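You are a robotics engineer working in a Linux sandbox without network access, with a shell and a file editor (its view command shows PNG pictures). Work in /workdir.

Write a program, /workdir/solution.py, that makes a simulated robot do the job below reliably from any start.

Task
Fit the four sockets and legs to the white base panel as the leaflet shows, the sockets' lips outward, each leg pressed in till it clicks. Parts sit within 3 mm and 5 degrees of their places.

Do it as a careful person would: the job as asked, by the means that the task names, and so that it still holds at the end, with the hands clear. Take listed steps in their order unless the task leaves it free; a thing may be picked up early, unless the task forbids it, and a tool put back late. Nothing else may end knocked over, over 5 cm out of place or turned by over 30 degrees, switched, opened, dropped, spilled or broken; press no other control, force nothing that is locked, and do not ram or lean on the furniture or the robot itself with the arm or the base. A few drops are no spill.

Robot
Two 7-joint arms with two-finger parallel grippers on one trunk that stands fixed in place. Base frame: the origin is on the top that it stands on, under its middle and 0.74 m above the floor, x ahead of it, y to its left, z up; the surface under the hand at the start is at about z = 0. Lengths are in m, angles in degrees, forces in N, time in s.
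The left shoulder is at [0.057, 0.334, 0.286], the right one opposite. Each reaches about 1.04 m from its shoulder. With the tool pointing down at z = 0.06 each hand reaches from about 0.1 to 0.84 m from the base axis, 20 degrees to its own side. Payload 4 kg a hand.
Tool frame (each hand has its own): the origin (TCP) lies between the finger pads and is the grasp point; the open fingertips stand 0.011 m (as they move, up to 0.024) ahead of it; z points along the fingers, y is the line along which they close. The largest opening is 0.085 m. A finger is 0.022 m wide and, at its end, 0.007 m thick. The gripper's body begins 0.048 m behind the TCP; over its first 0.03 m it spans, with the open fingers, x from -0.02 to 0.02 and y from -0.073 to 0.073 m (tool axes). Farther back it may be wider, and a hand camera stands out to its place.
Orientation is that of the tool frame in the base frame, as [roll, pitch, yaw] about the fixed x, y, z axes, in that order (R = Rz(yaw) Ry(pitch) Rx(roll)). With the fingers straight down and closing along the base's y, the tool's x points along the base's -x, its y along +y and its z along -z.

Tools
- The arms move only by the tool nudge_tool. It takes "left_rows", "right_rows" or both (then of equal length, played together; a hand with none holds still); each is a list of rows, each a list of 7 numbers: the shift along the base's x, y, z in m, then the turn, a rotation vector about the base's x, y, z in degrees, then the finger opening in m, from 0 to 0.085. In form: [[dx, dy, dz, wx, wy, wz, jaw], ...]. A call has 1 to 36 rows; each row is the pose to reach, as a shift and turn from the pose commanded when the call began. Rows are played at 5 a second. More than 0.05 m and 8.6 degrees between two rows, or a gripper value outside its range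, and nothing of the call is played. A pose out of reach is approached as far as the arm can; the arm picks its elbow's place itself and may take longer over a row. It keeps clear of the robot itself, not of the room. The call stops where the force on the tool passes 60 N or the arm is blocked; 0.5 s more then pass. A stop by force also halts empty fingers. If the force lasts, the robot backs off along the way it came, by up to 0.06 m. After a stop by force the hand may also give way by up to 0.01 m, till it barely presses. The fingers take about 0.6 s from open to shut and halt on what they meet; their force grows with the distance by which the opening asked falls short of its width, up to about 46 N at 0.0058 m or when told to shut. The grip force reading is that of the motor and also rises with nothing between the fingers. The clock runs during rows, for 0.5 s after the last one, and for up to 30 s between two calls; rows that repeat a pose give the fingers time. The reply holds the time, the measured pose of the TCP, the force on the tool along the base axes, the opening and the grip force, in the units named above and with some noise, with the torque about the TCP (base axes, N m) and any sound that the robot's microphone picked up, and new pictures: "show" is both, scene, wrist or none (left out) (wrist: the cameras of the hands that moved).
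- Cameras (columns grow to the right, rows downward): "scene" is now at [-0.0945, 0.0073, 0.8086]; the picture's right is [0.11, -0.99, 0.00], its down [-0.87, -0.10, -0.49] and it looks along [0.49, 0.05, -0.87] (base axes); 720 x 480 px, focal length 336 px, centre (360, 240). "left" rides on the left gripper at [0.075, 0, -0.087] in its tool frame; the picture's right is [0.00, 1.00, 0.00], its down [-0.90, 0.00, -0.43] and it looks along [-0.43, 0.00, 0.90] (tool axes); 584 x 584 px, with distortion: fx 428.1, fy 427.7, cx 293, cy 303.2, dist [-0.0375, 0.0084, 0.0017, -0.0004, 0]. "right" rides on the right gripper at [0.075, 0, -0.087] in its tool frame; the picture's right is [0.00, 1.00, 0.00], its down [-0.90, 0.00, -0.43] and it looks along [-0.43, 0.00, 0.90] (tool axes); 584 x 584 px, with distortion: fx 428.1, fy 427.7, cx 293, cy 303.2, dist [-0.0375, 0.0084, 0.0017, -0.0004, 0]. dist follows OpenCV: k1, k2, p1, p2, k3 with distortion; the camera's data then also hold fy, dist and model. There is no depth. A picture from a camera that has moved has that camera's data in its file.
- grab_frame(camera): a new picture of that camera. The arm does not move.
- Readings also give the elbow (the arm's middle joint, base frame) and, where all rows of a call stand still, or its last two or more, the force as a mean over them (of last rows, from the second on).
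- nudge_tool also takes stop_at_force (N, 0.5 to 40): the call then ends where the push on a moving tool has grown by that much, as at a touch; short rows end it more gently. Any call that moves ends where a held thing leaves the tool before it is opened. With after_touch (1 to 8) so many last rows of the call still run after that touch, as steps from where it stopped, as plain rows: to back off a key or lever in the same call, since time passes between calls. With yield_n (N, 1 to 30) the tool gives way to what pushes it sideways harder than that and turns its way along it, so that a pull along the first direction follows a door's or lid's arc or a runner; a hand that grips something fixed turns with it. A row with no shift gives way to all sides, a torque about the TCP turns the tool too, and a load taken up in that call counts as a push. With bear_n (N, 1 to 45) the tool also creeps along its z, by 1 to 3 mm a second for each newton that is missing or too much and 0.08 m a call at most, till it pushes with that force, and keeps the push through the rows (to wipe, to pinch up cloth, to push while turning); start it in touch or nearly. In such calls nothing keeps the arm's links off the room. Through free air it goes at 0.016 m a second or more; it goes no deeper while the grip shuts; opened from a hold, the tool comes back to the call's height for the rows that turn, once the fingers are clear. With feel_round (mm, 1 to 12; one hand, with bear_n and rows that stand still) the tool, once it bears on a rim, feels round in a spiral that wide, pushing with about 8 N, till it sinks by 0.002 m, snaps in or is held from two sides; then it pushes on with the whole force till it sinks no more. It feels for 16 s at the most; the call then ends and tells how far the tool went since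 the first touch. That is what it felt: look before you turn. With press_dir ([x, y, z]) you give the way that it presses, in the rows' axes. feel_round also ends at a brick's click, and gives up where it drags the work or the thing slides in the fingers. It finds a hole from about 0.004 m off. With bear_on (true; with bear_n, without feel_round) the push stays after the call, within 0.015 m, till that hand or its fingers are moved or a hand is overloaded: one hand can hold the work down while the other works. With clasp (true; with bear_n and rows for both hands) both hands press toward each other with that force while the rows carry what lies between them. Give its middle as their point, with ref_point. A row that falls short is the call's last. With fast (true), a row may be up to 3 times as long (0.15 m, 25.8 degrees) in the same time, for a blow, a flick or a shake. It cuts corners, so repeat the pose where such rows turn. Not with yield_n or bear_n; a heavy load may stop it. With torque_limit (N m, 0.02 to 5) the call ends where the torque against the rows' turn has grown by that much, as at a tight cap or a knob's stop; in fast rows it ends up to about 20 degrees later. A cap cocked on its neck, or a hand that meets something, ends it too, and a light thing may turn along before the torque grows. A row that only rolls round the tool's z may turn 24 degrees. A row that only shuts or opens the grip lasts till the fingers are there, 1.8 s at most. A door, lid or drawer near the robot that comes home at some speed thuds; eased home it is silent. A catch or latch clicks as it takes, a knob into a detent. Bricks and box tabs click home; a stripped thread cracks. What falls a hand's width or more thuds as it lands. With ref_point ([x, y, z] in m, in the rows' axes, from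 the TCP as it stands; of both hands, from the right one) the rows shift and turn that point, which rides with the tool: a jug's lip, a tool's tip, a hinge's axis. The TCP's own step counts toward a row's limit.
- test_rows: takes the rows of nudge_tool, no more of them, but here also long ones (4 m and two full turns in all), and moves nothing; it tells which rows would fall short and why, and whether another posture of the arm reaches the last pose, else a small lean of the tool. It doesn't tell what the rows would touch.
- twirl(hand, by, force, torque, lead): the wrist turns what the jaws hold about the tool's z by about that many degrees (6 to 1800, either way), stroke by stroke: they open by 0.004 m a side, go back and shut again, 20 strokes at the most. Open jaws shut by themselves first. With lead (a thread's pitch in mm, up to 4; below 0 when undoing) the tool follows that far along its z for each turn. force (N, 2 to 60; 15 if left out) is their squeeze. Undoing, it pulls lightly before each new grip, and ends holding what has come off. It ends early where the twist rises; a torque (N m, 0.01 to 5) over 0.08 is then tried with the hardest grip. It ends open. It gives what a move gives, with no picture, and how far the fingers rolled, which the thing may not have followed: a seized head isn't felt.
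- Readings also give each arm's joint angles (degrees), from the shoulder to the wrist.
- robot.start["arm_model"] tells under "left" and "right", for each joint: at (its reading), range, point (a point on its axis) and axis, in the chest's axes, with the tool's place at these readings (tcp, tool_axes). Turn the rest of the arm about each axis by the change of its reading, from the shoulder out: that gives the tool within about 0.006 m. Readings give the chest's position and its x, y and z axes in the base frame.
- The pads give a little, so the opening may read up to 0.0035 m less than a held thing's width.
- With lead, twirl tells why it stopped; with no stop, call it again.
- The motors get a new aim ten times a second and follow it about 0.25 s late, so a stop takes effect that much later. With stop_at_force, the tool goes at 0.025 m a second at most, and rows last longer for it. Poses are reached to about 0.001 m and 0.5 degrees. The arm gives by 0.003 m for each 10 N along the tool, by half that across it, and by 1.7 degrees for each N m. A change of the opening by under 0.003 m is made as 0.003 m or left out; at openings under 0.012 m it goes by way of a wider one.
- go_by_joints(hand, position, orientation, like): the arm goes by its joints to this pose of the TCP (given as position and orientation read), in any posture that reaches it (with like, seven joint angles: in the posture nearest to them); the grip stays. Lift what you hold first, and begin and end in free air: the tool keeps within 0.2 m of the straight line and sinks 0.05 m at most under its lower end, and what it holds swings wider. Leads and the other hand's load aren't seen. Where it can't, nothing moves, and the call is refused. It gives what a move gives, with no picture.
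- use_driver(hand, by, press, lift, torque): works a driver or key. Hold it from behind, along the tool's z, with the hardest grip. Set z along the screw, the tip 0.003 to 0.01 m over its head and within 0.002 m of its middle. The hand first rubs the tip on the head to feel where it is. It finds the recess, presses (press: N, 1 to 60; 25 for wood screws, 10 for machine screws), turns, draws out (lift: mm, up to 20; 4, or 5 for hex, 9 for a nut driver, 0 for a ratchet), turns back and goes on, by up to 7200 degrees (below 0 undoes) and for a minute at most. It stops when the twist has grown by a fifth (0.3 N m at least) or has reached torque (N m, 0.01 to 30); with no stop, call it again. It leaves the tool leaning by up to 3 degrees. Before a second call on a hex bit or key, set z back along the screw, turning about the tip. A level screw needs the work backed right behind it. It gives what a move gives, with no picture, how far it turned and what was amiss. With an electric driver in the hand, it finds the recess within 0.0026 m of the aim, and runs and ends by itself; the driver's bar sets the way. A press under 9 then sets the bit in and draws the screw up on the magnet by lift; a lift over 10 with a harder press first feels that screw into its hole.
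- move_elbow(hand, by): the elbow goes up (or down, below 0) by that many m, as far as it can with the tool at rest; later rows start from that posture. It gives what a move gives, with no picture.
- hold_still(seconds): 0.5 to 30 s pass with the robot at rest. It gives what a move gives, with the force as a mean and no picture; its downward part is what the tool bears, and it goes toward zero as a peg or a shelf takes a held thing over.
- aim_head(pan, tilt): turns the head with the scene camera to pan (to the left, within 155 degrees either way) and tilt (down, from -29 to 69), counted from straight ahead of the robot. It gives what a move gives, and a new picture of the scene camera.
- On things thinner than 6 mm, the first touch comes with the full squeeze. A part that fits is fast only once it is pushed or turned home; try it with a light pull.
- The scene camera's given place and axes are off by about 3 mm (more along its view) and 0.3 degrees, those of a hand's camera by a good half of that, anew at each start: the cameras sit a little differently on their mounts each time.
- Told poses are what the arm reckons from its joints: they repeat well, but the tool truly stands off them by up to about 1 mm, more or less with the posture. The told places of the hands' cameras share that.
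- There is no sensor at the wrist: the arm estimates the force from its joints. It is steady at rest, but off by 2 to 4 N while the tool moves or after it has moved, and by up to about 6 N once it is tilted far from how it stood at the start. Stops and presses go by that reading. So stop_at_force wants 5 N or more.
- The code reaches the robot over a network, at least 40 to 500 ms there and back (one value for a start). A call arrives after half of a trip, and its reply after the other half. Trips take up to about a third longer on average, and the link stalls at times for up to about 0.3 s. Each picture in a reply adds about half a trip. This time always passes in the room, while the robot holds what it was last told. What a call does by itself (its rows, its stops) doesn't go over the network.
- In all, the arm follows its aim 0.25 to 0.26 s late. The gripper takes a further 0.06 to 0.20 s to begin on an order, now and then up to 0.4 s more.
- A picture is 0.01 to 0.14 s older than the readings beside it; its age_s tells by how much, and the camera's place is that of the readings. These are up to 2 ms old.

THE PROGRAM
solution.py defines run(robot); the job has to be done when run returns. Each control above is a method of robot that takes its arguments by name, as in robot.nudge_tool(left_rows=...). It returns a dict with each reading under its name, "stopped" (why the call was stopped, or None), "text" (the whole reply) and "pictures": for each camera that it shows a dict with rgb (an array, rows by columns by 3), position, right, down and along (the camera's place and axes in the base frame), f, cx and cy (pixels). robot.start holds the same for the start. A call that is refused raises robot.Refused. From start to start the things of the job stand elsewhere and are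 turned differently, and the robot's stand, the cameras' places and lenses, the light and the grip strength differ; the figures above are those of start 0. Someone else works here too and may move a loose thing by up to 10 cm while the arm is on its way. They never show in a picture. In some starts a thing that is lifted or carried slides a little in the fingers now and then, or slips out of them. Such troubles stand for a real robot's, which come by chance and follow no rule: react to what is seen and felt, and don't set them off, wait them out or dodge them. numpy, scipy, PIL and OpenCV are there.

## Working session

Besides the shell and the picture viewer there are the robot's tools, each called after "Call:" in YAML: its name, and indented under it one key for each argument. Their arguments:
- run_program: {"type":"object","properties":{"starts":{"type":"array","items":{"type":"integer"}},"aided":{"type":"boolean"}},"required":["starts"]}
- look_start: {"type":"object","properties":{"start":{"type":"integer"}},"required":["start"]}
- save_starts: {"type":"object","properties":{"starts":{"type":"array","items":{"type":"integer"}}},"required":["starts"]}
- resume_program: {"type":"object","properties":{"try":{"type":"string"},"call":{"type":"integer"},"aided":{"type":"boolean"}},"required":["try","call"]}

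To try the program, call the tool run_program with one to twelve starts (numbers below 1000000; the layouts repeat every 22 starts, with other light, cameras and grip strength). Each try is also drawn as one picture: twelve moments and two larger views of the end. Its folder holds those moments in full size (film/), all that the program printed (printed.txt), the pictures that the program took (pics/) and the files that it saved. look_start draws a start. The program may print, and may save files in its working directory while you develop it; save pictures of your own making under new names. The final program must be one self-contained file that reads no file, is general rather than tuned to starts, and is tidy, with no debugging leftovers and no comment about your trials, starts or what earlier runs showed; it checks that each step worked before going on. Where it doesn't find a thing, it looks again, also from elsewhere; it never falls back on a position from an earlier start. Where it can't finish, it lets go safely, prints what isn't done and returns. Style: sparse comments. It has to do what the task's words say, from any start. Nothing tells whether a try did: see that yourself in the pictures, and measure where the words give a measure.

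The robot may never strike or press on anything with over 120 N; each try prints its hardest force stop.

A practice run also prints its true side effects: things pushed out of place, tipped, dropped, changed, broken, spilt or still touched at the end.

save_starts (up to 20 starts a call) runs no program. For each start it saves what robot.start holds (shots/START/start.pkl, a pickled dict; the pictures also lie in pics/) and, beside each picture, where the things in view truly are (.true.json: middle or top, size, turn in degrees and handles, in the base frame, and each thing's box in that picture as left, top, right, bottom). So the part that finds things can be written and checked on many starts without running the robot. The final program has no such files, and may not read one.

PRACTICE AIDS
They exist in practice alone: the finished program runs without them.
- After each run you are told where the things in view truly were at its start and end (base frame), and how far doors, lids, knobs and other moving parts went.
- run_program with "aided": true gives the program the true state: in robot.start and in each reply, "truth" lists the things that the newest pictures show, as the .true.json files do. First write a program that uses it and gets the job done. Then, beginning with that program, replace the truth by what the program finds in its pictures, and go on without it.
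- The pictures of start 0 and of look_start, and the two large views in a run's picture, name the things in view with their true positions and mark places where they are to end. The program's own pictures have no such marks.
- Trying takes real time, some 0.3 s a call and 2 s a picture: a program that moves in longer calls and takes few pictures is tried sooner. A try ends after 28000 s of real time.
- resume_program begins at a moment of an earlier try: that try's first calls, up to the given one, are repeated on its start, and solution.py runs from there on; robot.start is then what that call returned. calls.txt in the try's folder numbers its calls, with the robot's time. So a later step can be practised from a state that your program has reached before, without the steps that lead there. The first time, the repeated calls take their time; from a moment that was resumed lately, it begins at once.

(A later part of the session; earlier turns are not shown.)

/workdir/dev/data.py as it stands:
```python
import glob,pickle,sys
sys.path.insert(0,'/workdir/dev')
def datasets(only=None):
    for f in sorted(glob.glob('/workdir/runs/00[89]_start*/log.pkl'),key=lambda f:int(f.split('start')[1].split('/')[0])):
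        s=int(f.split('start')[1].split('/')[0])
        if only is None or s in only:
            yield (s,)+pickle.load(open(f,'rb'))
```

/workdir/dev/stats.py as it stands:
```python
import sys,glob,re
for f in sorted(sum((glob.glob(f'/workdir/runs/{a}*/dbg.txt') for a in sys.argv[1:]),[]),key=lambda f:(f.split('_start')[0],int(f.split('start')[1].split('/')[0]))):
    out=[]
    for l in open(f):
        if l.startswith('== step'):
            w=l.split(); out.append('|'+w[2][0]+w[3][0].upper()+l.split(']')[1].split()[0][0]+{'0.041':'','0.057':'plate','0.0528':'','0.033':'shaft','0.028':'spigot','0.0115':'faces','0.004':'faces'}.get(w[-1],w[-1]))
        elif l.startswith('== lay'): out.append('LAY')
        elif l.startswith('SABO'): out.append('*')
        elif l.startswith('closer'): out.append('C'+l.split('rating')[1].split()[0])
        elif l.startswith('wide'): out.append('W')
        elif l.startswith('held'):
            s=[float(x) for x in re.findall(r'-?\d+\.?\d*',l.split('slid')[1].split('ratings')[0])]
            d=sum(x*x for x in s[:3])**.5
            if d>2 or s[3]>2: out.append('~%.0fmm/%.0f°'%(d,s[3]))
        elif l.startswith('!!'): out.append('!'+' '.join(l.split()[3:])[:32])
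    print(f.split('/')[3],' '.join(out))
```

Call:
run_program:
  starts: [1100,1103,1105,1108,1110,1113,1116,1119]

```text
start 1100: the program ran to its end; ended at 704 s after 220 calls; force stops 0; side effects: none; picture: runs/028_start1100/film.png
truly, at the start (base frame, m): cabinet base panel middle [0.465, 0.0, 0.009], turned 90.0 degrees; leg socket middle [0.46, -0.445, 0.034], turned 35.0 degrees; leg socket middle [0.346, -0.291, 0.021], turned 19.0 degrees; leg socket middle [0.422, 0.269, 0.035], turned -128.0 degrees; leg socket middle [0.364, 0.43, 0.03], turned -111.0 degrees; plinth leg middle [0.579, -0.383, 0.041], turned 103.0 degrees; plinth leg middle [0.558, -0.296, 0.041], turned 103.0 degrees; plinth leg middle [0.55, 0.295, 0.041], turned 90.0 degrees; plinth leg middle [0.55, 0.385, 0.041], turned 90.0 degrees; leg parts board middle [0.48, 0.34, 0.02], turned 90.0 degrees; leg parts board middle [0.5, -0.355, 0.02], turned 103.0 degrees; leg leaflet middle [0.172, 0.011, 0.133], turned 92.0 degrees
truly, at the end (base frame, m): cabinet base panel middle [0.465, 0.0, 0.009], turned 90.0 degrees; leg socket middle [0.55, -0.166, 0.028], turned -90.0 degrees; leg socket middle [0.38, -0.166, 0.028], turned -90.0 degrees; leg socket middle [0.38, 0.166, 0.028], turned 90.0 degrees; leg socket middle [0.55, 0.167, 0.028], turned 90.0 degrees; plinth leg middle [0.38, -0.15, 0.079], turned -168.0 degrees; plinth leg middle [0.55, -0.15, 0.079], turned 155.0 degrees; plinth leg middle [0.55, 0.15, 0.079], turned 24.0 degrees; plinth leg middle [0.38, 0.15, 0.079], turned -1.0 degrees; leg parts board middle [0.5, -0.355, 0.02], turned 103.0 degrees; leg parts board middle [0.48, 0.34, 0.02], turned 90.0 degrees
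Trouble: the near left seat isn't as expected
Trouble: the near left seat isn't as expected
Done: four sockets and four legs are in.

start 1103: the program ran to its end; ended at 473 s after 173 calls; force stops 0; side effects: none; picture: runs/028_start1103/film.png
truly, at the start (base frame, m): cabinet base panel middle [0.438, -0.025, 0.009], turned 88.0 degrees; leg socket middle [0.561, -0.479, 0.021], turned -16.0 degrees; leg socket middle [0.397, -0.295, 0.035], turned 180.0 degrees; leg socket middle [0.392, 0.202, 0.025], turned 165.0 degrees; leg socket middle [0.335, 0.445, 0.021], turned 136.0 degrees; plinth leg middle [0.55, -0.385, 0.041], turned 90.0 degrees; plinth leg middle [0.55, -0.295, 0.041], turned 90.0 degrees; plinth leg middle [0.532, 0.267, 0.041], turned 88.0 degrees; plinth leg middle [0.535, 0.357, 0.041], turned 88.0 degrees; leg parts board middle [0.48, -0.34, 0.02], turned 90.0 degrees; leg parts board middle [0.463, 0.314, 0.02], turned 88.0 degrees; leg leaflet middle [0.168, 0.007, 0.133], turned 89.0 degrees
truly, at the end (base frame, m): cabinet base panel middle [0.438, -0.025, 0.009], turned 88.0 degrees; leg socket middle [0.518, -0.194, 0.028], turned -92.0 degrees; leg socket middle [0.348, -0.189, 0.028], turned -92.0 degrees; leg socket middle [0.358, 0.144, 0.028], turned 88.0 degrees; leg socket middle [0.528, 0.138, 0.028], turned 88.0 degrees; plinth leg middle [0.348, -0.172, 0.079], turned -169.0 degrees; plinth leg middle [0.518, -0.178, 0.079], turned 155.0 degrees; plinth leg middle [0.528, 0.122, 0.079], turned 22.0 degrees; plinth leg middle [0.358, 0.127, 0.079], turned -15.0 degrees; leg parts board middle [0.48, -0.34, 0.02], turned 90.0 degrees; leg parts board middle [0.463, 0.314, 0.02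], turned 88.0 degrees
Done: four sockets and four legs are in.

start 1105: the program ran to its end; ended at 518 s after 174 calls; force stops 0; side effects: none; picture: runs/028_start1105/film.png
truly, at the start (base frame, m): cabinet base panel middle [0.472, -0.006, 0.009], turned 89.0 degrees; leg socket middle [0.322, -0.407, 0.021], turned 68.0 degrees; leg socket middle [0.402, -0.325, 0.035], turned -177.0 degrees; leg socket middle [0.363, 0.355, 0.033], turned 0.0 degrees; leg socket middle [0.408, 0.471, 0.021], turned -36.0 degrees; plinth leg middle [0.559, -0.407, 0.041], turned 93.0 degrees; plinth leg middle [0.554, -0.317, 0.041], turned 93.0 degrees; plinth leg middle [0.525, 0.276, 0.041], turned 80.0 degrees; plinth leg middle [0.54, 0.365, 0.041], turned 80.0 degrees; leg leaflet middle [0.178, -0.022, 0.133], turned 95.0 degrees; leg parts board middle [0.464, 0.332, 0.02], turned 80.0 degrees; leg parts board middle [0.487, -0.366, 0.02], turned 93.0 degrees
truly, at the end (base frame, m): cabinet base panel middle [0.473, -0.006, 0.009], turned 89.0 degrees; leg socket middle [0.554, -0.174, 0.028], turned -91.0 degrees; leg socket middle [0.384, -0.17, 0.028], turned -91.0 degrees; leg socket middle [0.392, 0.162, 0.028], turned 89.0 degrees; leg socket middle [0.561, 0.159, 0.028], turned 89.0 degrees; plinth leg middle [0.384, -0.154, 0.079], turned 178.0 degrees; plinth leg middle [0.554, -0.158, 0.079], turned 155.0 degrees; plinth leg middle [0.561, 0.142, 0.079], turned 22.0 degrees; plinth leg middle [0.391, 0.146, 0.079], turned -1.0 degrees; leg parts board middle [0.487, -0.366, 0.02], turned 93.0 degrees; leg parts board middle [0.464, 0.332, 0.02], turned 80.0 degrees
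Done: four sockets and four legs are in.

start 1108: the program ran to its end; ended at 663 s after 232 calls; force stops 0; side effects: none; picture: runs/028_start1108/film.png
truly, at the start (base frame, m): cabinet base panel middle [0.467, 0.006, 0.009], turned 88.0 degrees; leg socket middle [0.431, -0.475, 0.022], turned 87.0 degrees; leg socket middle [0.356, -0.249, 0.021], turned -117.0 degrees; leg socket middle [0.427, 0.49, 0.021], turned 53.0 degrees; leg socket middle [0.622, 0.095, 0.021], turned -94.0 degrees; plinth leg middle [0.581, -0.397, 0.041], turned 89.0 degrees; plinth leg middle [0.582, -0.307, 0.041], turned 89.0 degrees; plinth leg middle [0.572, 0.291, 0.041], turned 89.0 degrees; plinth leg middle [0.573, 0.381, 0.041], turned 89.0 degrees; leg leaflet middle [0.172, -0.022, 0.133], turned 86.0 degrees; leg parts board middle [0.503, 0.337, 0.02], turned 89.0 degrees; leg parts board middle [0.511, -0.351, 0.02], turned 89.0 degrees
truly, at the end (base frame, m): cabinet base panel middle [0.467, 0.006, 0.009], turned 88.0 degrees; leg socket middle [0.546, -0.163, 0.028], turned -92.0 degrees; leg socket middle [0.376, -0.158, 0.028], turned -92.0 degrees; leg socket middle [0.388, 0.175, 0.028], turned 88.0 degrees; leg socket middle [0.558, 0.169, 0.028], turned 88.0 degrees; plinth leg middle [0.387, 0.159, 0.079], turned 179.0 degrees; plinth leg middle [0.547, -0.147, 0.079], turned 179.0 degrees; plinth leg middle [0.558, 0.152, 0.079], turned 34.0 degrees; plinth leg middle [0.377, -0.141, 0.079], turned 10.0 degrees; leg parts board middle [0.511, -0.351, 0.02], turned 89.0 degrees; leg parts board middle [0.503, 0.337, 0.02], turned 89.0 degrees
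Trouble: the near right seat isn't as expected
Trouble: the near right seat isn't as expected
Done: four sockets and four legs are in.

start 1110: the program ran to its end; ended at 470 s after 176 calls; force stops 0; side effects: none; picture: runs/028_start1110/film.png
truly, at the start (base frame, m): cabinet base panel middle [0.465, 0.0, 0.009], turned 90.0 degrees; leg socket middle [0.413, -0.473, 0.022], turned 86.0 degrees; leg socket middle [0.37, -0.248, 0.029], turned -157.0 degrees; leg socket middle [0.421, 0.248, 0.03], turned 39.0 degrees; leg socket middle [0.359, 0.422, 0.034], turned 91.0 degrees; plinth leg middle [0.555, -0.39, 0.041], turned 91.0 degrees; plinth leg middle [0.554, -0.3, 0.041], turned 91.0 degrees; plinth leg middle [0.55, 0.295, 0.041], turned 90.0 degrees; plinth leg middle [0.55, 0.385, 0.041], turned 90.0 degrees; leg parts board middle [0.48, 0.34, 0.02], turned 90.0 degrees; leg parts board middle [0.485, -0.346, 0.02], turned 91.0 degrees; leg leaflet middle [0.175, 0.019, 0.133], turned 91.0 degrees
truly, at the end (base frame, m): cabinet base panel middle [0.465, 0.0, 0.009], turned 90.0 degrees; leg socket middle [0.55, -0.166, 0.028], turned -90.0 degrees; leg socket middle [0.38, -0.166, 0.028], turned -90.0 degrees; leg socket middle [0.38, 0.167, 0.028], turned 90.0 degrees; leg socket middle [0.55, 0.167, 0.028], turned 90.0 degrees; plinth leg middle [0.38, -0.15, 0.079], turned -180.0 degrees; plinth leg middle [0.55, -0.15, 0.079], turned 156.0 degrees; plinth leg middle [0.55, 0.15, 0.079], turned 24.0 degrees; plinth leg middle [0.38, 0.15, 0.079], turned 0.0 degrees; leg parts board middle [0.485, -0.346, 0.02], turned 91.0 degrees; leg parts board middle [0.48, 0.34, 0.02], turned 90.0 degrees
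Done: four sockets and four legs are in.

start 1113: the program ran to its end; ended at 484 s after 170 calls; force stops 0; side effects: none; picture: runs/028_start1113/film.png
truly, at the start (base frame, m): cabinet base panel middle [0.474, -0.014, 0.009], turned 95.0 degrees; leg socket middle [0.366, -0.482, 0.021], turned 139.0 degrees; leg socket middle [0.639, -0.148, 0.021], turned 94.0 degrees; leg socket middle [0.314, 0.294, 0.021], turned 81.0 degrees; leg socket middle [0.435, 0.253, 0.031], turned 96.0 degrees; plinth leg middle [0.56, -0.398, 0.041], turned 95.0 degrees; plinth leg middle [0.553, -0.309, 0.041], turned 95.0 degrees; plinth leg middle [0.55, 0.295, 0.041], turned 90.0 degrees; plinth leg middle [0.55, 0.385, 0.041], turned 90.0 degrees; leg parts board middle [0.48, 0.34, 0.02], turned 90.0 degrees; leg leaflet middle [0.163, -0.028, 0.133], turned 92.0 degrees; leg parts board middle [0.487, -0.359, 0.02], turned 95.0 degrees
truly, at the end (base frame, m): cabinet base panel middle [0.474, -0.014, 0.009], turned 95.0 degrees; leg socket middle [0.404, -0.187, 0.028], turned -85.0 degrees; leg socket middle [0.574, -0.172, 0.028], turned -85.0 degrees; leg socket middle [0.544, 0.16, 0.028], turned 95.0 degrees; leg socket middle [0.375, 0.145, 0.028], turned 95.0 degrees; plinth leg middle [0.403, -0.17, 0.079], turned 173.0 degrees; plinth leg middle [0.572, -0.155, 0.079], turned 161.0 degrees; plinth leg middle [0.545, 0.144, 0.079], turned 17.0 degrees; plinth leg middle [0.376, 0.128, 0.079], turned -7.0 degrees; leg parts board middle [0.487, -0.359, 0.02], turned 95.0 degrees; leg parts board middle [0.48, 0.34, 0.02], turned 90.0 degrees
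Done: four sockets and four legs are in.

start 1116: the program ran to its end; ended at 561 s after 193 calls; force stops 0; side effects: none; picture: runs/028_start1116/film.png
truly, at the start (base frame, m): cabinet base panel middle [0.574, -0.019, 0.009], turned 89.0 degrees; leg socket middle [0.592, -0.518, 0.021], turned -49.0 degrees; leg socket middle [0.483, -0.396, 0.035], turned -136.0 degrees; leg socket middle [0.542, 0.21, 0.025], turned 153.0 degrees; leg socket middle [0.431, 0.273, 0.021], turned -93.0 degrees; plinth leg middle [0.613, -0.422, 0.041], turned 79.0 degrees; plinth leg middle [0.63, -0.333, 0.041], turned 79.0 degrees; plinth leg middle [0.665, 0.275, 0.041], turned 89.0 degrees; plinth leg middle [0.666, 0.365, 0.041], turned 89.0 degrees; leg leaflet middle [0.247, -0.017, 0.133], turned 100.0 degrees; leg parts board middle [0.553, -0.365, 0.02], turned 79.0 degrees; leg parts board middle [0.596, 0.321, 0.02], turned 89.0 degrees
truly, at the end (base frame, m): cabinet base panel middle [0.574, -0.019, 0.009], turned 89.0 degrees; leg socket middle [0.656, -0.187, 0.028], turned -91.0 degrees; leg socket middle [0.486, -0.183, 0.028], turned -91.0 degrees; leg socket middle [0.492, 0.149, 0.028], turned 89.0 degrees; leg socket middle [0.662, 0.146, 0.028], turned 89.0 degrees; plinth leg middle [0.486, -0.167, 0.079], turned -158.0 degrees; plinth leg middle [0.656, -0.17, 0.079], turned 118.0 degrees; plinth leg middle [0.662, 0.129, 0.079], turned 12.0 degrees; plinth leg middle [0.492, 0.133, 0.079], turned -2.0 degrees; leg parts board middle [0.553, -0.365, 0.02], turned 79.0 degrees; leg parts board middle [0.596, 0.321, 0.02], turned 89.0 degrees
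Trouble: the socket left the fingers
Done: four sockets and four legs are in.

start 1119: the program ran to its end; ended at 531 s after 174 calls; force stops 0; side effects: none; picture: runs/028_start1119/film.png
truly, at the start (base frame, m): cabinet base panel middle [0.474, -0.025, 0.009], turned 94.0 degrees; leg socket middle [0.434, -0.359, 0.035], turned -84.0 degrees; leg socket middle [0.515, -0.245, 0.021], turned 6.0 degrees; leg socket middle [0.404, 0.21, 0.032], turned -53.0 degrees; leg socket middle [0.387, 0.455, 0.021], turned 115.0 degrees; plinth leg middle [0.583, -0.403, 0.041], turned 94.0 degrees; plinth leg middle [0.578, -0.314, 0.041], turned 94.0 degrees; plinth leg middle [0.539, 0.275, 0.041], turned 94.0 degrees; plinth leg middle [0.533, 0.365, 0.041], turned 94.0 degrees; leg parts board middle [0.467, 0.316, 0.02], turned 94.0 degrees; leg parts board middle [0.511, -0.363, 0.02], turned 94.0 degrees; leg leaflet middle [0.178, 0.009, 0.133], turned 93.0 degrees
truly, at the end (base frame, m): cabinet base panel middle [0.474, -0.025, 0.009], turned 94.0 degrees; leg socket middle [0.4, -0.196, 0.028], turned -86.0 degrees; leg socket middle [0.57, -0.185, 0.028], turned -86.0 degrees; leg socket middle [0.378, 0.136, 0.028], turned 94.0 degrees; leg socket middle [0.548, 0.147, 0.028], turned 94.0 degrees; plinth leg middle [0.399, -0.18, 0.079], turned -140.0 degrees; plinth leg middle [0.569, -0.169, 0.079], turned 135.0 degrees; plinth leg middle [0.549, 0.13, 0.079], turned 28.0 degrees; plinth leg middle [0.379, 0.119, 0.079], turned -9.0 degrees; leg parts board middle [0.511, -0.363, 0.02], turned 94.0 degrees; leg parts board middle [0.467, 0.316, 0.02], turned 94.0 degrees
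Done: four sockets and four legs are in.
```

```bash
cd /workdir; python3 dev/stats.py 028; for r in runs/028_*; do echo $r; grep -E "panel moved|== step|!!" $r/dbg.txt | sed -n '1,200p' | awk '/== step/ && /leg/ {f=1} f' | cut -c1-150; done | head -120; grep -c leant runs/028*/dbg.txt
```

```text
028_start1100 |lS0 |rS2 |rS3 |lS1 |rL3 |lL1 |rL2 |lL0 !near left seat isn't as expected !near left seat isn't as expected LAY |lL0shaft W
028_start1103 |lS0 |rS2 ~1mm/2° |rS3 |lS1 ~4mm/9° |rL3 |lL1 |rL2 ~0mm/3° |lL0
028_start1105 |rS2 |lS0 |lS1 |rS3 |lL1 |rL3 |lL0 |rL2
028_start1108 C0.51 |lS1 |rS2 |lS0 |rS3 |lL1 |rL3 |rL2 !near right seat isn't as expecte !near right seat isn't as expecte LAY |rL2shaft |lL2
028_start1110 C0.52 |rS2 |lS0 |lS1 |rS3 ~1mm/3° |lL1 |rL3 ~0mm/4° |lL0 ~0mm/7° |rL2
028_start1113 |rS3 |lS0 |rS2 |lS1 |lL1 |rL3 |rL2 |lL0
028_start1116 |lS0 |rS2 |lS1 |rS3 !socket left the fingers |rS3 ~1mm/4° |lL1 W ~14mm/32° |rL3 |rL2 |lL0
028_start1119 |rS3 ~3mm/2° |lS0 |rS2 |lS1 |lL1 |lL0 |rL3 |rL2
runs/028_start1100
== step right leg [ 0.563 -0.294  0.041] 3 [4.6 0.  6.4] mm [ 100.7   -0.  -149.2] deg 0.0528
panel moved [ 4.1  1.9 -0.2] mm [0.  0.  0.2] deg support 0.44 seat 0.52
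== step left leg [0.552 0.293 0.041] 1 [4.6 0.  6.4] mm [-100.7   -0.   149.2] deg 0.0528
panel moved [-2.3 -2.2 -0.5] mm [-0.1  0.  -0.1] deg support 0.43 seat 0.56
== step right leg [ 0.584 -0.382  0.041] 2 [ 4.9  0.  -0.9] mm [ 110.8   -0.  -141.8] deg 0.0528
panel moved [1.9 2.5 0. ] mm [0.1 0.  0.1] deg support 0.46 seat 0.49
== step left leg [0.552 0.383 0.041] 0 [4.6 0.  6.4] mm [-100.7   -0.   149.2] deg 0.0528
panel moved [-1.6 -2.9 -0.2] mm [-0.  -0.  -0.3] deg support 0.30 seat 0.00
!! t417 the near left seat isn't as expected
panel moved [ 0.5 -0.7 -0.2] mm [-0.  0. -0.] deg support 0.27 seat 0.00
!! t472 the near left seat isn't as expected
== step left leg [ 0.466 -0.001  0.039] 0 [37.2  0.  -9.2] mm [-90.   -0.  155.9] deg 0.033
panel moved [ 0.1 -0.9  0.3] mm [-0.1  0.  -0.3] deg support 0.36 seat 0.48
runs/028_start1103
== step right leg [ 0.555 -0.294  0.04 ] 3 [4.6 0.  6.4] mm [ 100.7   -0.  -149.2] deg 0.0528
panel moved [-0.9  1.7 -0.7] mm [ 0.1 -0.1  0.2] deg support 0.47 seat 0.50
== step left leg [0.538 0.266 0.042] 1 [4.6 0.  6.4] mm [-100.7   -0.   149.2] deg 0.0528
panel moved [ 0.9 -1.3  0.7] mm [ 0.1  0.  -0. ] deg support 0.47 seat 0.51
== step right leg [ 0.555 -0.385  0.04 ] 2 [4.6 0.  6.4] mm [-100.7   -0.   149.2] deg 0.0528
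panel moved [-0.7  1.5 -0.5] mm [0.1 0.  0. ] deg support 0.48 seat 0.49
== step left leg [0.541 0.356 0.041] 0 [ 4.6 -0.   6.4] mm [-100.7    0.   149.2] deg 0.0528
panel moved [ 0.4 -2.1  0.9] mm [ 0.1  0.  -0.1] deg support 0.48 seat 0.48
runs/028_start1105
== step left leg [0.529 0.274 0.042] 1 [ 4.6 -0.   6.4] mm [-100.7   -0.   149.2] deg 0.0528
panel moved [-1.7  1.1  0.2] mm [-0.  -0.1 -0.2] deg support 0.48 seat 0.48
== step right leg [ 0.559 -0.318  0.04 ] 3 [4.6 0.  6.4] mm [-100.7   -0.   149.2] deg 0.0528
panel moved [ 2.3 -0.3 -0.6] mm [ 0.1 -0.  -0. ] deg support 0.46 seat 0.49
== step left leg [0.544 0.363 0.041] 0 [4.6 0.  6.4] mm [-100.7    0.   149.2] deg 0.0528
panel moved [-1.9 -0.   0.6] mm [ 0.   0.  -0.1] deg support 0.45 seat 0.51
== step right leg [ 0.564 -0.408  0.04 ] 2 [4.9 0.  7.1] mm [-110.8   -0.   141.8] deg 0.0528
panel moved [2.1 0.4 0.2] mm [0.  0.  0.1] deg support 0.48 seat 0.51
runs/028_start1108
== step left leg [0.574 0.292 0.042] 1 [ 4.9  0.  -0.9] mm [-110.8   -0.   141.8] deg 0.0528
panel moved [-1.3  0.3  0.9] mm [0.1 0.1 0. ] deg support 0.40 seat 0.53
== step right leg [ 0.587 -0.306  0.04 ] 3 [4.9 0.  7.1] mm [-110.8    0.   141.8] deg 0.0528
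panel moved [ 1.2 -0.7 -0.3] mm [0.1 0.  0. ] deg support 0.40 seat 0.51
== step right leg [ 0.585 -0.396  0.04 ] 2 [ 4.9 -0.   7.1] mm [ 110.8   -0.  -141.8] deg 0.0528
panel moved [-0.5 -0.2 -0.1] mm [0. 0. 0.] deg support 0.29 seat 0.00
!! t360 the near right seat isn't as expected
panel moved [ 0.8 -0.7 -0. ] mm [0. 0. 0.] deg support 0.19 seat 0.00
!! t404 the near right seat isn't as expected
== step right leg [0.465 0.007 0.041] 2 [39.9  0.  -3.8] mm [-100.7   -0.   149.2] deg 0.033
panel moved [ 1.6 -1.6 -0.4] mm [ 0.1  0.  -0.1] deg support 0.30 seat 0.51
== step left leg [0.575 0.382 0.042] 2 [ 4.9  0.  -0.9] mm [-110.8   -0.   141.8] deg 0.0528
panel moved [-1.   2.6  0.9] mm [0.  0.1 0.1] deg support 0.39 seat 0.54
runs/028_start1110
== step left leg [0.553 0.294 0.041] 1 [4.6 0.  6.4] mm [-100.7   -0.   149.2] deg 0.0528
panel moved [-2.3 -1.1 -0.4] mm [-0.  0. -0.] deg support 0.49 seat 0.52
== step right leg [ 0.559 -0.299  0.04 ] 3 [4.6 0.  6.4] mm [-100.7    0.   149.2] deg 0.0528
panel moved [ 2.9  1.9 -0.4] mm [ 0.   0.  -0.1] deg support 0.46 seat 0.50
== step left leg [0.553 0.384 0.04 ] 0 [4.6 0.  6.4] mm [-100.7    0.   149.2] deg 0.0528
panel moved [-2.1 -1.6 -0.4] mm [-0.  -0.   0.1] deg support 0.48 seat 0.55
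== step right leg [ 0.561 -0.389  0.04 ] 2 [4.6 0.  6.4] mm [-100.7   -0.   149.2] deg 0.0528
panel moved [ 2.   1.5 -0.2] mm [ 0.  -0.  -0.1] deg support 0.47 seat 0.54
runs/028_start1113
== step left leg [0.556 0.296 0.04 ] 1 [4.6 0.  6.4] mm [-100.7   -0.   149.2] deg 0.0528
panel moved [ 0.7  0.6 -0.8] mm [-0.1 -0.   0.1] deg support 0.46 seat 0.56
== step right leg [ 0.557 -0.309  0.04 ] 3 [4.6 0.  6.4] mm [-100.7   -0.   149.2] deg 0.0528
panel moved [-1.  -1.5 -0.3] mm [ 0.  -0.1 -0.1] deg support 0.50 seat 0.51
== step right leg [ 0.565 -0.399  0.04 ] 2 [4.6 0.  6.4] mm [-100.7   -0.   149.2] deg 0.0528
panel moved [0.6 0.5 0. ] mm [-0.  -0.  -0.1] deg support 0.46 seat 0.55
== step left leg [0.556 0.386 0.041] 0 [4.6 0.  6.4] mm [-100.7   -0.   149.2] deg 0.0528
panel moved [ 0.3  0.8 -0.4] mm [-0.  -0.1  0.1] deg support 0.48 seat 0.52
runs/028_start1116
== step left leg [0.67  0.275 0.042] 1 [5.  0.  0.3] mm [-127.3   -0.   127.3] deg 0.0528
panel moved [0.9 1.8 0.5] mm [-0.  -0.  -0.1] deg support 0.46 seat 0.56
== step right leg [ 0.634 -0.336  0.041] 3 [ 5.   0.  -0.3] mm [-119.3    0.   134.8] deg 0.0528
panel moved [-0.2 -1.6  0.1] mm [ 0. -0. -0.] deg support 0.36 seat 0.53
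== step right leg [ 0.617 -0.424  0.041] 2 [ 5.   0.  -0.3] mm [-119.3    0.   134.8] deg 0.0528
panel moved [0.3 0.8 0.3] mm [-0.   0.1 -0.1] deg support 0.48 seat 0.51
== step left leg [0.671 0.365 0.041] 0 [ 5.   0.  -0.3] mm [-119.3   -0.   134.8] deg 0.0528
panel moved [-0.   0.8  0.8] mm [ 0. -0. -0.] deg support 0.51 seat 0.54
runs/028_start1119
== step left leg [0.542 0.275 0.042] 1 [4.6 0.  6.4] mm [-100.7    0.   149.2] deg 0.0528
panel moved [-0.1  0.4  0.6] mm [ 0.  0. -0.] deg support 0.49 seat 0.54
== step left leg [0.536 0.365 0.042] 0 [4.6 0.  6.4] mm [-100.7    0.   149.2] deg 0.0528
panel moved [-0.  -0.   0.6] mm [ 0.   0.1 -0.1] deg support 0.48 seat 0.51
== step right leg [ 0.582 -0.313  0.038] 3 [4.9 0.  7.1] mm [-110.8   -0.   141.8] deg 0.0528
panel moved [ 2.   0.5 -1.2] mm [ 0.1 -0.   0.1] deg support 0.39 seat 0.53
== step right leg [ 0.588 -0.403  0.038] 2 [4.9 0.  7.1] mm [-110.8    0.   141.8] deg 0.0528
panel moved [-0.1  0.3 -1.2] mm [ 0.1  0.2 -0. ] deg support 0.37 seat 0.54
runs/028_start1100/dbg.txt:0
runs/028_start1103/dbg.txt:0
runs/028_start1105/dbg.txt:0
runs/028_start1108/dbg.txt:0
runs/028_start1110/dbg.txt:0
runs/028_start1113/dbg.txt:0
runs/028_start1116/dbg.txt:0
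runs/028_start1119/dbg.txt:0
```

```bash
cd /workdir; cat dev/show.py; grep -n -B8 -A3 "!!" runs/028_start1100/dbg.txt | cut -c1-200 | head -60; cat src/c_view.py; cat src/a_zdebug.py
```

```text
# show.py RUN ids... : raw kept views (with the held part's outline)
exec(open('/workdir/dev/lib.py').read())
K=kept(sys.argv[1]); ims=[]
for i in sys.argv[2:]:
    v=keptview(K[int(i)]); im=overlay(v,[v.held] if v.held else []); cv2.putText(im,i,(5,25),0,.8,(255,0,255),2); ims.append(im)
save('a.png',grid(ims,3 if len(ims)!=4 else 2))
318-  l t408.9 n4 [0.6   0.383 0.047] off [-0.  -0.2 -0.2 -0.  -0.1 -0. ] F [-0.1  0.6  0.4] gap 0.0528    q [-12, 67, -22, 50, 20, 89, -5]
319-  l t410.5 n4 [0.6   0.383 0.108] off [-0.   0.1  0.3  0.   0.  -0. ] F [-0.9 -0.2 -0.9] gap 0.0528    q [-12, 62, -22, 48, 19, 96, -5]
320-  view #61
321-held leg slid [-1.1 -0.   0.9] turned 0.6 ratings [0.42 0.35 0.27 0.24 0.18 0.13]
322-  l t416.9 n25 [0.395 0.171 0.121] off [-0.2 -0.5  0.6  0.1  0.1  0.1] F [0.2 0.  0. ] gap 0.0528    q [10, 35, -47, 117, 55, 60, 34]
323-  view #62
324-held leg slid [ 0.2 -0.1 -0.3] turned 0.1 ratings [0.4  0.32 0.26 0.25 0.23 0.13]
325-panel moved [-1.6 -2.9 -0.2] mm [-0.  -0.  -0.3] deg support 0.30 seat 0.00
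326:!! t417 the near left seat isn't as expected
327-  l t418.9 n4 [0.395 0.171 0.16 ] off [-0.5  0.1 -0.2  0.   0.   0.1] F [-0.7 -0.1 -2.5] gap 0.0528    q [6, 31, -51, 114, 50, 65, 40]
328-  l t423.9 n21 [0.434 0.47  0.319] off [ 0.4  0.2 -0.6  0.2  0.3 -0. ] F [-0.9  0.1 -0.5] gap 0.0528    q [-43, 15, -30, 89, 8, 78, 13]
329-  r t427.8 n12 [ 0.497 -0.147  0.396] off [ 0.1  0.5 -0.1 -0.4  0.1 -0.2] F [-1.  -0.8  1.6] gap 0.0853    q [4, 26, -34, 61, 15, 97, 41]
--
358-seat 1 leg known off 0.7 mm 0.7 deg rating 0.33
359-seat 1 socket known off 0.7 mm 1.3 deg rating 0.51
360-  l t465.9 n16 [0.433 0.47  0.32 ] off [ 0.3  0.3  0.2 -0.  -0.   0.2] F [ 0.4 -0.3 -0.6] gap 0.0528    q [-46, 16, -34, 89, 9, 78, 12]
361-  l t471.0 n21 [0.398 0.171 0.123] off [-0.6 -0.2 -0.6  0.  -0.2  0.1] F [-0.6 -0.3 -1.1] gap 0.0528    q [7, 33, -49, 121, 60, 56, 40]
362-  l t472.2 n2 [0.397 0.167 0.12 ] off [-0.1  0.6  0.3  0.1 -0.   0. ] F [ 0.7 -1.2 -0.2] gap 0.0528    q [8, 34, -49, 121, 60, 57, 41]
363-  view #69
364-held leg slid [-0.7  0.   0.6] turned 0.2 ratings [0.42 0.38 0.26 0.24 0.22 0.15]
365-panel moved [ 0.5 -0.7 -0.2] mm [-0.  0. -0.] deg support 0.27 seat 0.00
366:!! t472 the near left seat isn't as expected
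367-  l t474.2 n4 [0.398 0.166 0.161] off [ 0.  -0.7  0.7  0.1 -0.   0. ] F [ 0.5 -0.6 -1.7] gap 0.0528    q [4, 30, -54, 118, 54, 61, 48]
368-  l t479.2 n21 [0.432 0.466 0.317] off [-0.2  0.7 -0.2 -0.1  0.1 -0.1] F [ 0.6  0.1 -0.8] gap 0.0528    q [-45, 15, -33, 90, 8, 77, 14]
369-  l t480.3 n2 [0.433 0.47  0.32 ] off [ 0.2 -0.4 -0.  -0.2 -0.3 -0.2] F [-0.1 -0.4 -1.3] gap 0.0528    q [-46, 15, -32, 89, 8, 78, 13]
# ---------------------------------------------------------------- pictures and model fitting

def ramp(value, low, high):
    return np.clip((value - low) / (high - low), 0, 1).astype(np.float32)


def sample(image, at, border=cv2.BORDER_REPLICATE):
    at = np.asarray(at, np.float32)
    if at.size == 0:
        return np.zeros(at.shape[:2] + image.shape[2:], np.float32)
    return cv2.remap(image, at[..., 0], at[..., 1], cv2.INTER_LINEAR, borderMode=border)


class View:
    """One picture with its camera. The parts are grey, the panel white, table and boards brown."""

    def __init__(self, picture, hidden=()):
        axes = np.array([picture["right"], picture["down"], picture["along"]], float).T
        self.T = self.told = pose(Rotation.from_matrix(axes).as_matrix(), picture["position"])
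        self.f = np.array([picture["f"], picture.get("fy", picture["f"])], float)
        self.centre = np.array([picture["cx"], picture["cy"]], float)
        self.dist = np.array(picture.get("dist", np.zeros(5)), float)
        self.rgb = cv2.GaussianBlur(np.asarray(picture["rgb"], np.float32), (0, 0), 0.8)
        self.light = self.rgb.mean(2)
        smooth = cv2.GaussianBlur(self.rgb, (0, 0), 0.8)
        self.blueness = np.log((smooth[..., 2] + 3) / (smooth[..., 0] + 3))
        self.slopes = np.dstack([cv2.Sobel(c, cv2.CV_32F, dx, 1 - dx) / 8 for dx in (1, 0)
                                 for c in (self.light, smooth[..., 2] - smooth[..., 0])])
        self.clear = np.zeros(self.light.shape, np.float32)
        self.clear[4:-18, 4:-4] = 1
        self.clear *= 1 - self.cover(hidden, 4)
        self.brown = self.grey = self.white = None

    def sort_colours(self, brown, panel=None):
        """Sets the masks. On the panel only what is darker than its surroundings counts as grey."""
        self.brown, self.grey = brown, ramp(self.blueness - brown + 0.14 * ramp(self.light, 60, 30), 0.13, 0.27)
        self.white = self.grey * ramp(self.light, 95, 165)
        if panel is not None:
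            on_panel = self.cover(hulls(PANEL, panel), 3) > 0
            if on_panel.any():
                size = int(0.1 * self.f[0] / max(self.T[2, 3], 0.15) / 4) | 1
                backdrop = np.where(on_panel, self.light, np.percentile(self.light[on_panel], 80))[::4, ::4]
                backdrop = cv2.morphologyEx(backdrop.astype(np.float32), cv2.MORPH_CLOSE, np.ones((size, size)))
                self.grey *= 1 - on_panel * ramp(self.light / cv2.resize(backdrop + 1, on_panel.shape[::-1]), 0.6, 0.85)

    def project(self, points):
        local = (np.asarray(points) - self.T[:3, 3]) @ self.T[:3, :3]
        x, y = (np.clip(local[..., i] / np.maximum(local[..., 2], 1e-3), -4, 4) for i in (0, 1))
        k1, k2, p1, p2, k3 = self.dist
        r = np.minimum(x * x + y * y, 2)
        gain = 1 + r * (k1 + r * (k2 + r * k3))
        return self.centre + self.f * np.stack([x * gain + 2 * p1 * x * y + p2 * (r + 2 * x * x),
                                                y * gain + 2 * p2 * x * y + p1 * (r + 2 * y * y)], -1)

    def cover(self, hulls, margin=0):
        """The mask of the pixels that these convex bodies cover."""
        mask = np.zeros(self.light.shape, np.uint8)
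        for points in hulls:
            cv2.fillConvexPoly(mask, cv2.convexHull(np.round(self.project(points)).astype(np.int32)), 1)
        return cv2.dilate(mask, np.ones((2 * margin + 1,) * 2, np.uint8))

    def masked(self, mask):
        view = copy.copy(self)
        view.clear = self.clear * mask
        return view

    def behind(self, things):
        """This view without the pixels that the things cover."""
        return self.masked(1 - self.cover([h for thing in things for h in hulls(*thing)], 3))

    def shows(self, pixels):
        return sample(self.clear, pixels.reshape(-1, 1, 2), cv2.BORDER_CONSTANT).reshape(pixels.shape[:-1]) > 0.5

    def edges(self, shape, T):
        """The shape's edges that this view can show: points, pixels, normals, outline flags, scale."""
        points, across, outline = shape.edges(apply(inverse(T), self.T[:3, 3]))
        points, across = apply(T, points), across @ T[:3, :3].T
        along = unit(np.cross(across, points - self.T[:3, 3]))
        pixels, ahead, aside = self.project(np.array([points, points + along * 1e-4, points + across * 1e-4]))
        normals = unit(ahead - pixels)[:, ::-1] * [1, -1]
        scale = ((aside - pixels) * normals).sum(1) / 1e-4
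        normals *= np.sign(scale)[:, None]
        keep = self.shows(pixels) & (np.abs(scale) > 1)
        return points[keep], across[keep], pixels[keep], normals[keep], outline[keep], np.abs(scale[keep])


def nearest_edges(view, pixels, normals, outline, reach, bright):
    """Offset in pixels along each normal to the likeliest edge, and that edge's weight."""
    steps = np.arange(-np.ceil(reach) - 1, np.ceil(reach) + 1.1, 0.5)
    at = pixels[:, None] + normals[:, None] * steps[:, None]
    slopes = sample(view.slopes, at)
    nx, ny = normals[:, :1, None], normals[:, 1:, None]
    rise = slopes[..., :2] * nx + slopes[..., 2:] * ny
    across = np.linalg.norm(rise, axis=2)
    aslant = np.linalg.norm(slopes[..., :2] * ny - slopes[..., 2:] * nx, axis=2)
    level = sample(view.light, at).mean(1, keepdims=True) + 25
    before, here, after = across[:, :-2], across[:, 1:-1], across[:, 2:]
    strength = np.maximum(here - 1.5 * aslant[:, 1:-1] - 0.35, 0) / level
    weight = np.where((here >= before) & (here > after), strength / (strength + 0.015), 0)
    inner, outer = at[:, 1:-1] - 2.5 * normals[:, None], at[:, 1:-1] + 2.5 * normals[:, None]
    if bright:
        falling = rise[:, 1:-1, 0] * np.where(outline, -1, 1)[:, None]
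        solid = np.where(outline[:, None, None], inner, outer)
        weight *= ramp(falling / level, 0.01, 0.05) * ramp(sample(view.light, solid), 60, 110)
    else:
        weight *= 0.1 + 0.9 * ramp(sample(view.grey, inner), 0.1, 0.6)
        weight *= 1 - 0.5 * outline[:, None] * sample(view.grey, outer)
    best = (weight * np.exp(-(steps[1:-1] / reach) ** 2)).argmax(1)
    i = np.arange(len(pixels)), best
    fine = 0.25 * (before[i] - after[i]) / np.minimum(before[i] - 2 * here[i] + after[i], -1e-6)
    return steps[1:-1][best] + np.clip(fine, -0.25, 0.25), weight[i]


def pulls(view, shape, T, reach):
    """Edge points, their directions, how far the picture pulls each of them, and with what weight."""
    points, across, pixels, normals, outline, scale = view.edges(shape, T)
    if len(points) == 0:
        return points, across, scale, scale
    span = max(reach * MM * np.median(scale), 1.5)
    offset, weight = nearest_edges(view, pixels, normals, outline, span, shape is PANEL)
    return points, across, offset / scale, weight * (scale / (1 + 0.5 * span)) ** 2 / (1 + (2 * offset / span) ** 2)


def fit_together(bodies, T, reaches, leeway):
    """Draws a frame onto the edges of its bodies, each (shape, pose in the frame, view).

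    The reaches, in mm, narrow from step to step; the leeway tells how far the frame may give.
    """
    first, stiffness = T, np.diag(1 / np.square(leeway))
    for reach in reaches:
        H, g = stiffness.copy(), stiffness @ difference(first, T)
        for shape, offset, view in bodies:
            points, across, pull, weight = pulls(view, shape, T @ offset, reach)
            J = np.c_[across, np.cross(points - T[:3, 3], across)]
            H += J.T @ (J * weight[:, None])
            g += J.T @ (weight * pull)
        T = nudged(T, np.linalg.solve(H, g))
    return T


def fit(shape, T, views, reaches, leeway=(0.02, 0.02, 0.02, 0.5, 0.5, 0.5)):
    return fit_together([(shape, np.eye(4), view) for view in views], T, reaches, leeway)


def calibrate(views, panel):
    """How a hand's camera sits on its mount, and the panel, from views of it at several wrist turns."""
    leeway = np.r_[0.02, 0.02, 0.001, 0.002, 0.002, 0.2, [0.002] * 3, [0.004] * 3, [0.0003] * 3 * len(views)]
    x = np.zeros(len(leeway))
    for reach in (6, 4, 3, 2, 1.5, 1, 1):
        H, g, T = np.diag(leeway ** -2), -x / leeway ** 2, nudged(panel, x[:6])
        for i, view in enumerate(views):
            own = slice(12 + 3 * i, 15 + 3 * i)
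            view.T = shifted(view.told @ nudged(np.eye(4), x[6:12]), x[own])
            points, across, pull, weight = pulls(view, PANEL, T, reach)
            J = np.zeros((len(points), len(x)))
            J[:, :6] = np.c_[across, np.cross(points - T[:3, 3], across)]
            J[:, 6:12] = -np.c_[across @ view.T[:3, :3], np.cross(points - view.T[:3, 3], across) @ view.T[:3, :3]]
            J[:, own] = -across
            H += J.T @ (J * weight[:, None])
            g += J.T @ (weight * pull)
        x += np.linalg.solve(H, g)
    mount = nudged(np.eye(4), x[6:12])
    for view in views:
        view.T = view.told @ mount
    return mount, nudged(panel, x[:6])


def support(shape, T, views):
    """How well the edges in the views bear the pose out, from 0 to 1; few edges prove little."""
    total, count = 0.0, 1.0
    for view in views:
        points, across, pixels, normals, outline, scale = view.edges(shape, T)
        if len(points):
            near = 0.8 + 0.3 * MM * scale
            offset, weight = nearest_edges(view, pixels, normals, outline, 2 * near.max(), shape is PANEL)
            total, count = total + (weight * np.exp(-(offset / near) ** 2)).sum(), count + len(points) + 40
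    return total / count
import os, pickle, time  #DBG
LOG, KEEP = [], []  #DBG
np.set_printoptions(precision=3, suppress=True, linewidth=200)  #DBG
def dbg(*a, quiet=True):  #DBG
    line = ' '.join(str(x) for x in a)  #DBG
    LOG.append(line)  #DBG
    if not quiet: print(line)  #DBG
def dump():  #DBG
    open('dbg.txt', 'w').write('\n'.join(LOG) + '\n')  #DBG
    pickle.dump(KEEP, open('keep.pkl', 'wb'))  #DBG
def mm(T): return '%s mm %s deg' % (np.round(T[:3, 3] * 1000, 1), np.round(np.degrees(rotvec(T[:3, :3])), 1))  #DBG
def keep(arm, panel):  #DBG
    r = {k: v for k, v in arm.reply.items() if k != 'truth'}  #DBG
    r['pictures'] = {arm.name: dict(r['pictures'][arm.name])}  #DBG
    r['pictures'][arm.name]['rgb'] = cv2.imencode('.png', r['pictures'][arm.name]['rgb'])[1]  #DBG
    KEEP.append((arm.name, len(LOG), r, arm.mount, arm.brown, panel, arm.held and (NAMES[arm.held.shape], arm.held.grip)))  #DBG
    dbg('  view #%d' % (len(KEEP) - 1))  #DBG
DROP, TUMBLE, ODD, GIVEUP = 0.0, 0.0, 0.0, 0  #DBG
def sabotage(robot, job):  #DBG
    rng, state = np.random.default_rng(int(abs(robot.start['left_position'][0] * 1e4 + robot.start['pictures']['scene']['position'][1] * 1e7))), {'part': None, 'n': 0}  #DBG
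    class Proxy:  #DBG
        def __getattr__(self, k): return getattr(robot, k)  #DBG
        def nudge_tool(self, **kw):  #DBG
            arm = job.arms[0 if 'left_rows' in kw else 1]  #DBG
            rows = kw[arm.name + '_rows']  #DBG
            if arm.held is not None and arm.held is not state['part']:  #DBG
                state['part'], state['at'] = arm.held, (rng.integers(1, 32) if rng.random() < DROP * (1 if arm.held.shape is LEG else .25) and state['n'] < 5 else 10 ** 6)  #DBG
            if arm.held is not None and 'stop_at_force' not in kw:  #DBG
                k, state['at'] = state['at'], state['at'] - len(rows)  #DBG
                if 0 <= k < len(rows):  #DBG
                    state['n'] += 1  #DBG
                    rows = rows[:k] + [r[:6] + [arm.held.width + 0.012] for r in rows[k:k + 2]]  #DBG
                    kw[arm.name + '_rows'] = rows[-34:] + [rows[-1]] * 2  #DBG
                    robot.nudge_tool(**kw)  #DBG
                    dbg('SABOTAGE')  #DBG
                    return robot.nudge_tool(**{arm.name + '_rows': [[0] * 6 + [arm.jaw]] * 3})  #DBG
            return robot.nudge_tool(**kw)  #DBG
    for arm in job.arms: arm.robot = Proxy()  #DBG
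    deliver, choose, plain = job.deliver, job.choose, grasps_of  #DBG
    def tumble(arm):  #DBG
        if rng.random() < (TUMBLE if arm.held.shape is SOCKET else TUMBLE / 3) and state['n'] < 4:  #DBG
            for _ in range(60):  #DBG
                T = pose(turn(turn(Z, rng.uniform(0, 360)) @ X, rng.uniform(70, 115)) @ downward(rng.uniform(0, 360)), (job.centre + rng.uniform(-.08, .05), arm.side * rng.uniform(0, .4), rng.uniform(.11, .16)))  #DBG
                poses, _ = arm.route(arm.joints, arm.aim, T, job.terrain(), hand_points(arm.gap, arm.held))  #DBG
                if poses and job.terrain().clearance(apply(T, hand_points(OPEN, arm.held))) > .03:  #DBG
                    state['n'] += 1; arm.play(poses + [T]); arm.held = None; arm.grip(OPEN); dbg('SABOTAGE'); arm.move(shifted(T, Z * .08))  #DBG
                    raise Trouble('tumbled')  #DBG
        deliver(arm)  #DBG
    def odd_choice(shape):  #DBG
        if rng.random() < ODD and state['n'] < 4:  #DBG
            w = rng.choice([PLATE, PLATE_FACES] if shape is SOCKET else [SPIGOT, FOOT_FACES])  #DBG
            globals()['grasps_of'] = lambda s: [g for g in plain(s) if g[3] == w]  #DBG
            c = job.best_of([(0, job.arms_for(p.middle())[0], p, None) for p in job.loose(shape)])  #DBG
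            globals()['grasps_of'] = plain  #DBG
            if c: state['n'] += 1; return c  #DBG
        return choose(shape)  #DBG
    job.deliver, job.choose = tumble, odd_choice  #DBG
    if GIVEUP:  #DBG
        globals()['PATIENCE'] = 1  #DBG
        def fail(*a): raise Trouble('forced')  #DBG
        job.deliver = fail  #DBG
        if job.centre > .52: job.lay_down = fail  #DBG
```

```bash
cd /workdir; python3 dev/show.py runs/028_start1100 62 69 54 48 2>&1 | tail -3; cat dev/lib.py | head -60
```

```text
    K=kept(sys.argv[1]); ims=[]
  File "<string>", line 18, in kept
FileNotFoundError: [Errno 2] No such file or directory: '/workdir/runs/runs/028_start1100/keep.pkl'
import sys,glob,pickle,time; sys.path.insert(0,'/workdir/dev')
for _f in sorted(glob.glob('/workdir/src/*.py')): exec(compile(open(_f).read(),_f,'exec'))
from util import *
from data import *
np.set_printoptions(precision=3,suppress=True,linewidth=200)
def toolpose(r,h): return pose(Rotation.from_euler('xyz', r[h + '_orientation'], degrees=True).as_matrix(), r[h + '_position'])
def mkview(r,h): return View(r['pictures'][h],[apply(toolpose(r,h),b) for b in fingers(r[h+'_finger_gap'])])
def overlay(v,items,s=1,c=None,h=None):
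    im=gam(v.rgb.clip(0,255))
    o=np.zeros(2)
    if c is not None: im=crop(im,c,h,s); o=np.array(c)-h
    elif s!=1: im=cv2.resize(im,None,fx=s,fy=s); o=np.array([.5/s-.5]*2)
    im=np.ascontiguousarray(im)
    for shape,T in items:
        P,A,uv,n,ol,sc=v.edges(shape,T)
        for q,k in zip((uv-o)*s,ol): cv2.circle(im,tuple(int(x*8) for x in q),6,(255,0,0) if k else (255,255,0),-1,cv2.LINE_AA,3)
    return im
def kept(run): return pickle.load(open(f'/workdir/runs/{run}/keep.pkl','rb'))
def keptview(k):
    h,_,r,mount,brown,panel,held=k[:7]
    if r['pictures'][h]['rgb'].ndim<3: r['pictures'][h]['rgb']=cv2.imdecode(r['pictures'][h]['rgb'],1)
    v=View(r['pictures'][h]); v.tool=pose(toolpose(r,h)[:3,:3],v.told[:3,3]-toolpose(r,h)[:3,:3]@CAMERA_AT)
    v.clear*=1-v.cover([apply(v.tool,b) for b in fingers(r[h+'_finger_gap'])],3)
    v.T=v.told@mount
    if brown is not None: v.sort_colours(brown,panel)
    v.panel=panel; v.held=held and ({'socket':SOCKET,'leg':LEG}[held[0]],v.tool@held[1])
    return v
def rv(p,w): return pose(from_rotvec(np.radians(w)),np.array(p)*MM)
```

View /workdir/v/a.png

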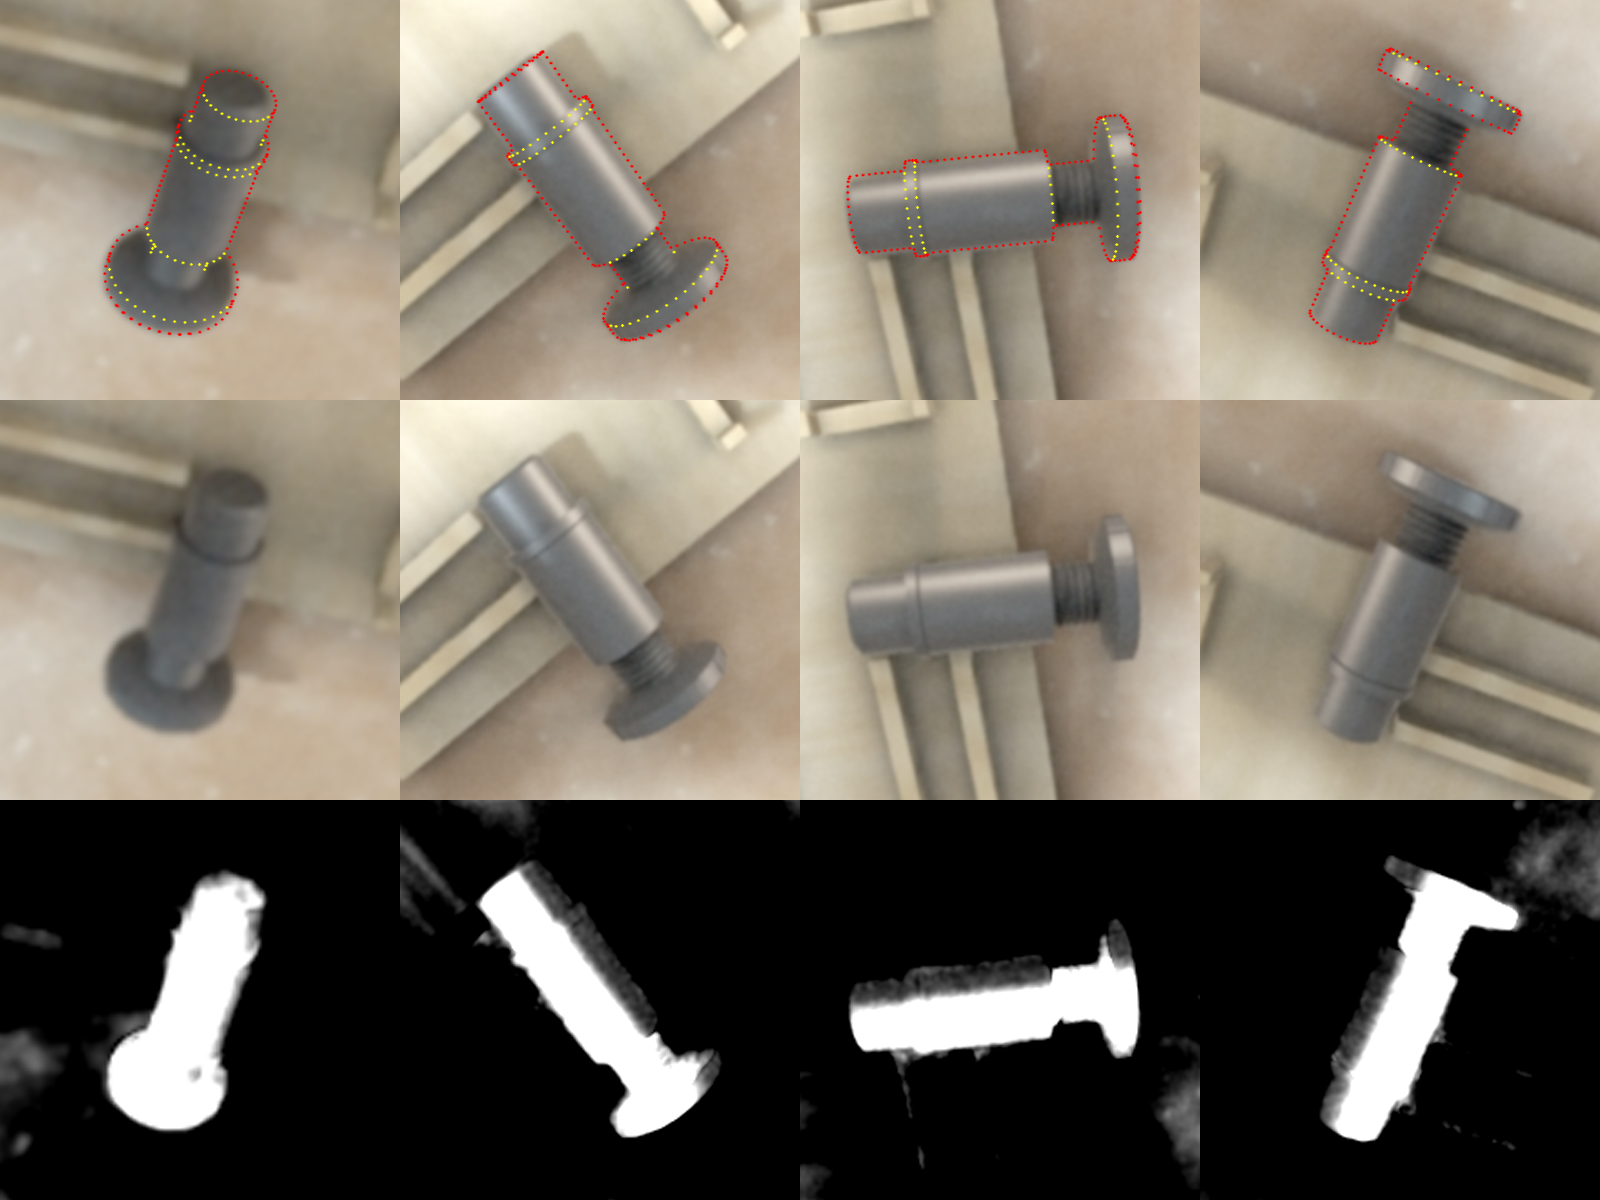

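```bash
cd /workdir; grep -n -B2 "panel moved" runs/028_start1100/dbg.txt | grep view | tail -6; python3 dev/show.py 028_start1100 62 69 55 49 2>&1 | tail -3
```

```text
165-  view #34
196-  view #41
237-  view #48
281-  view #55
323-  view #62
363-  view #69
```

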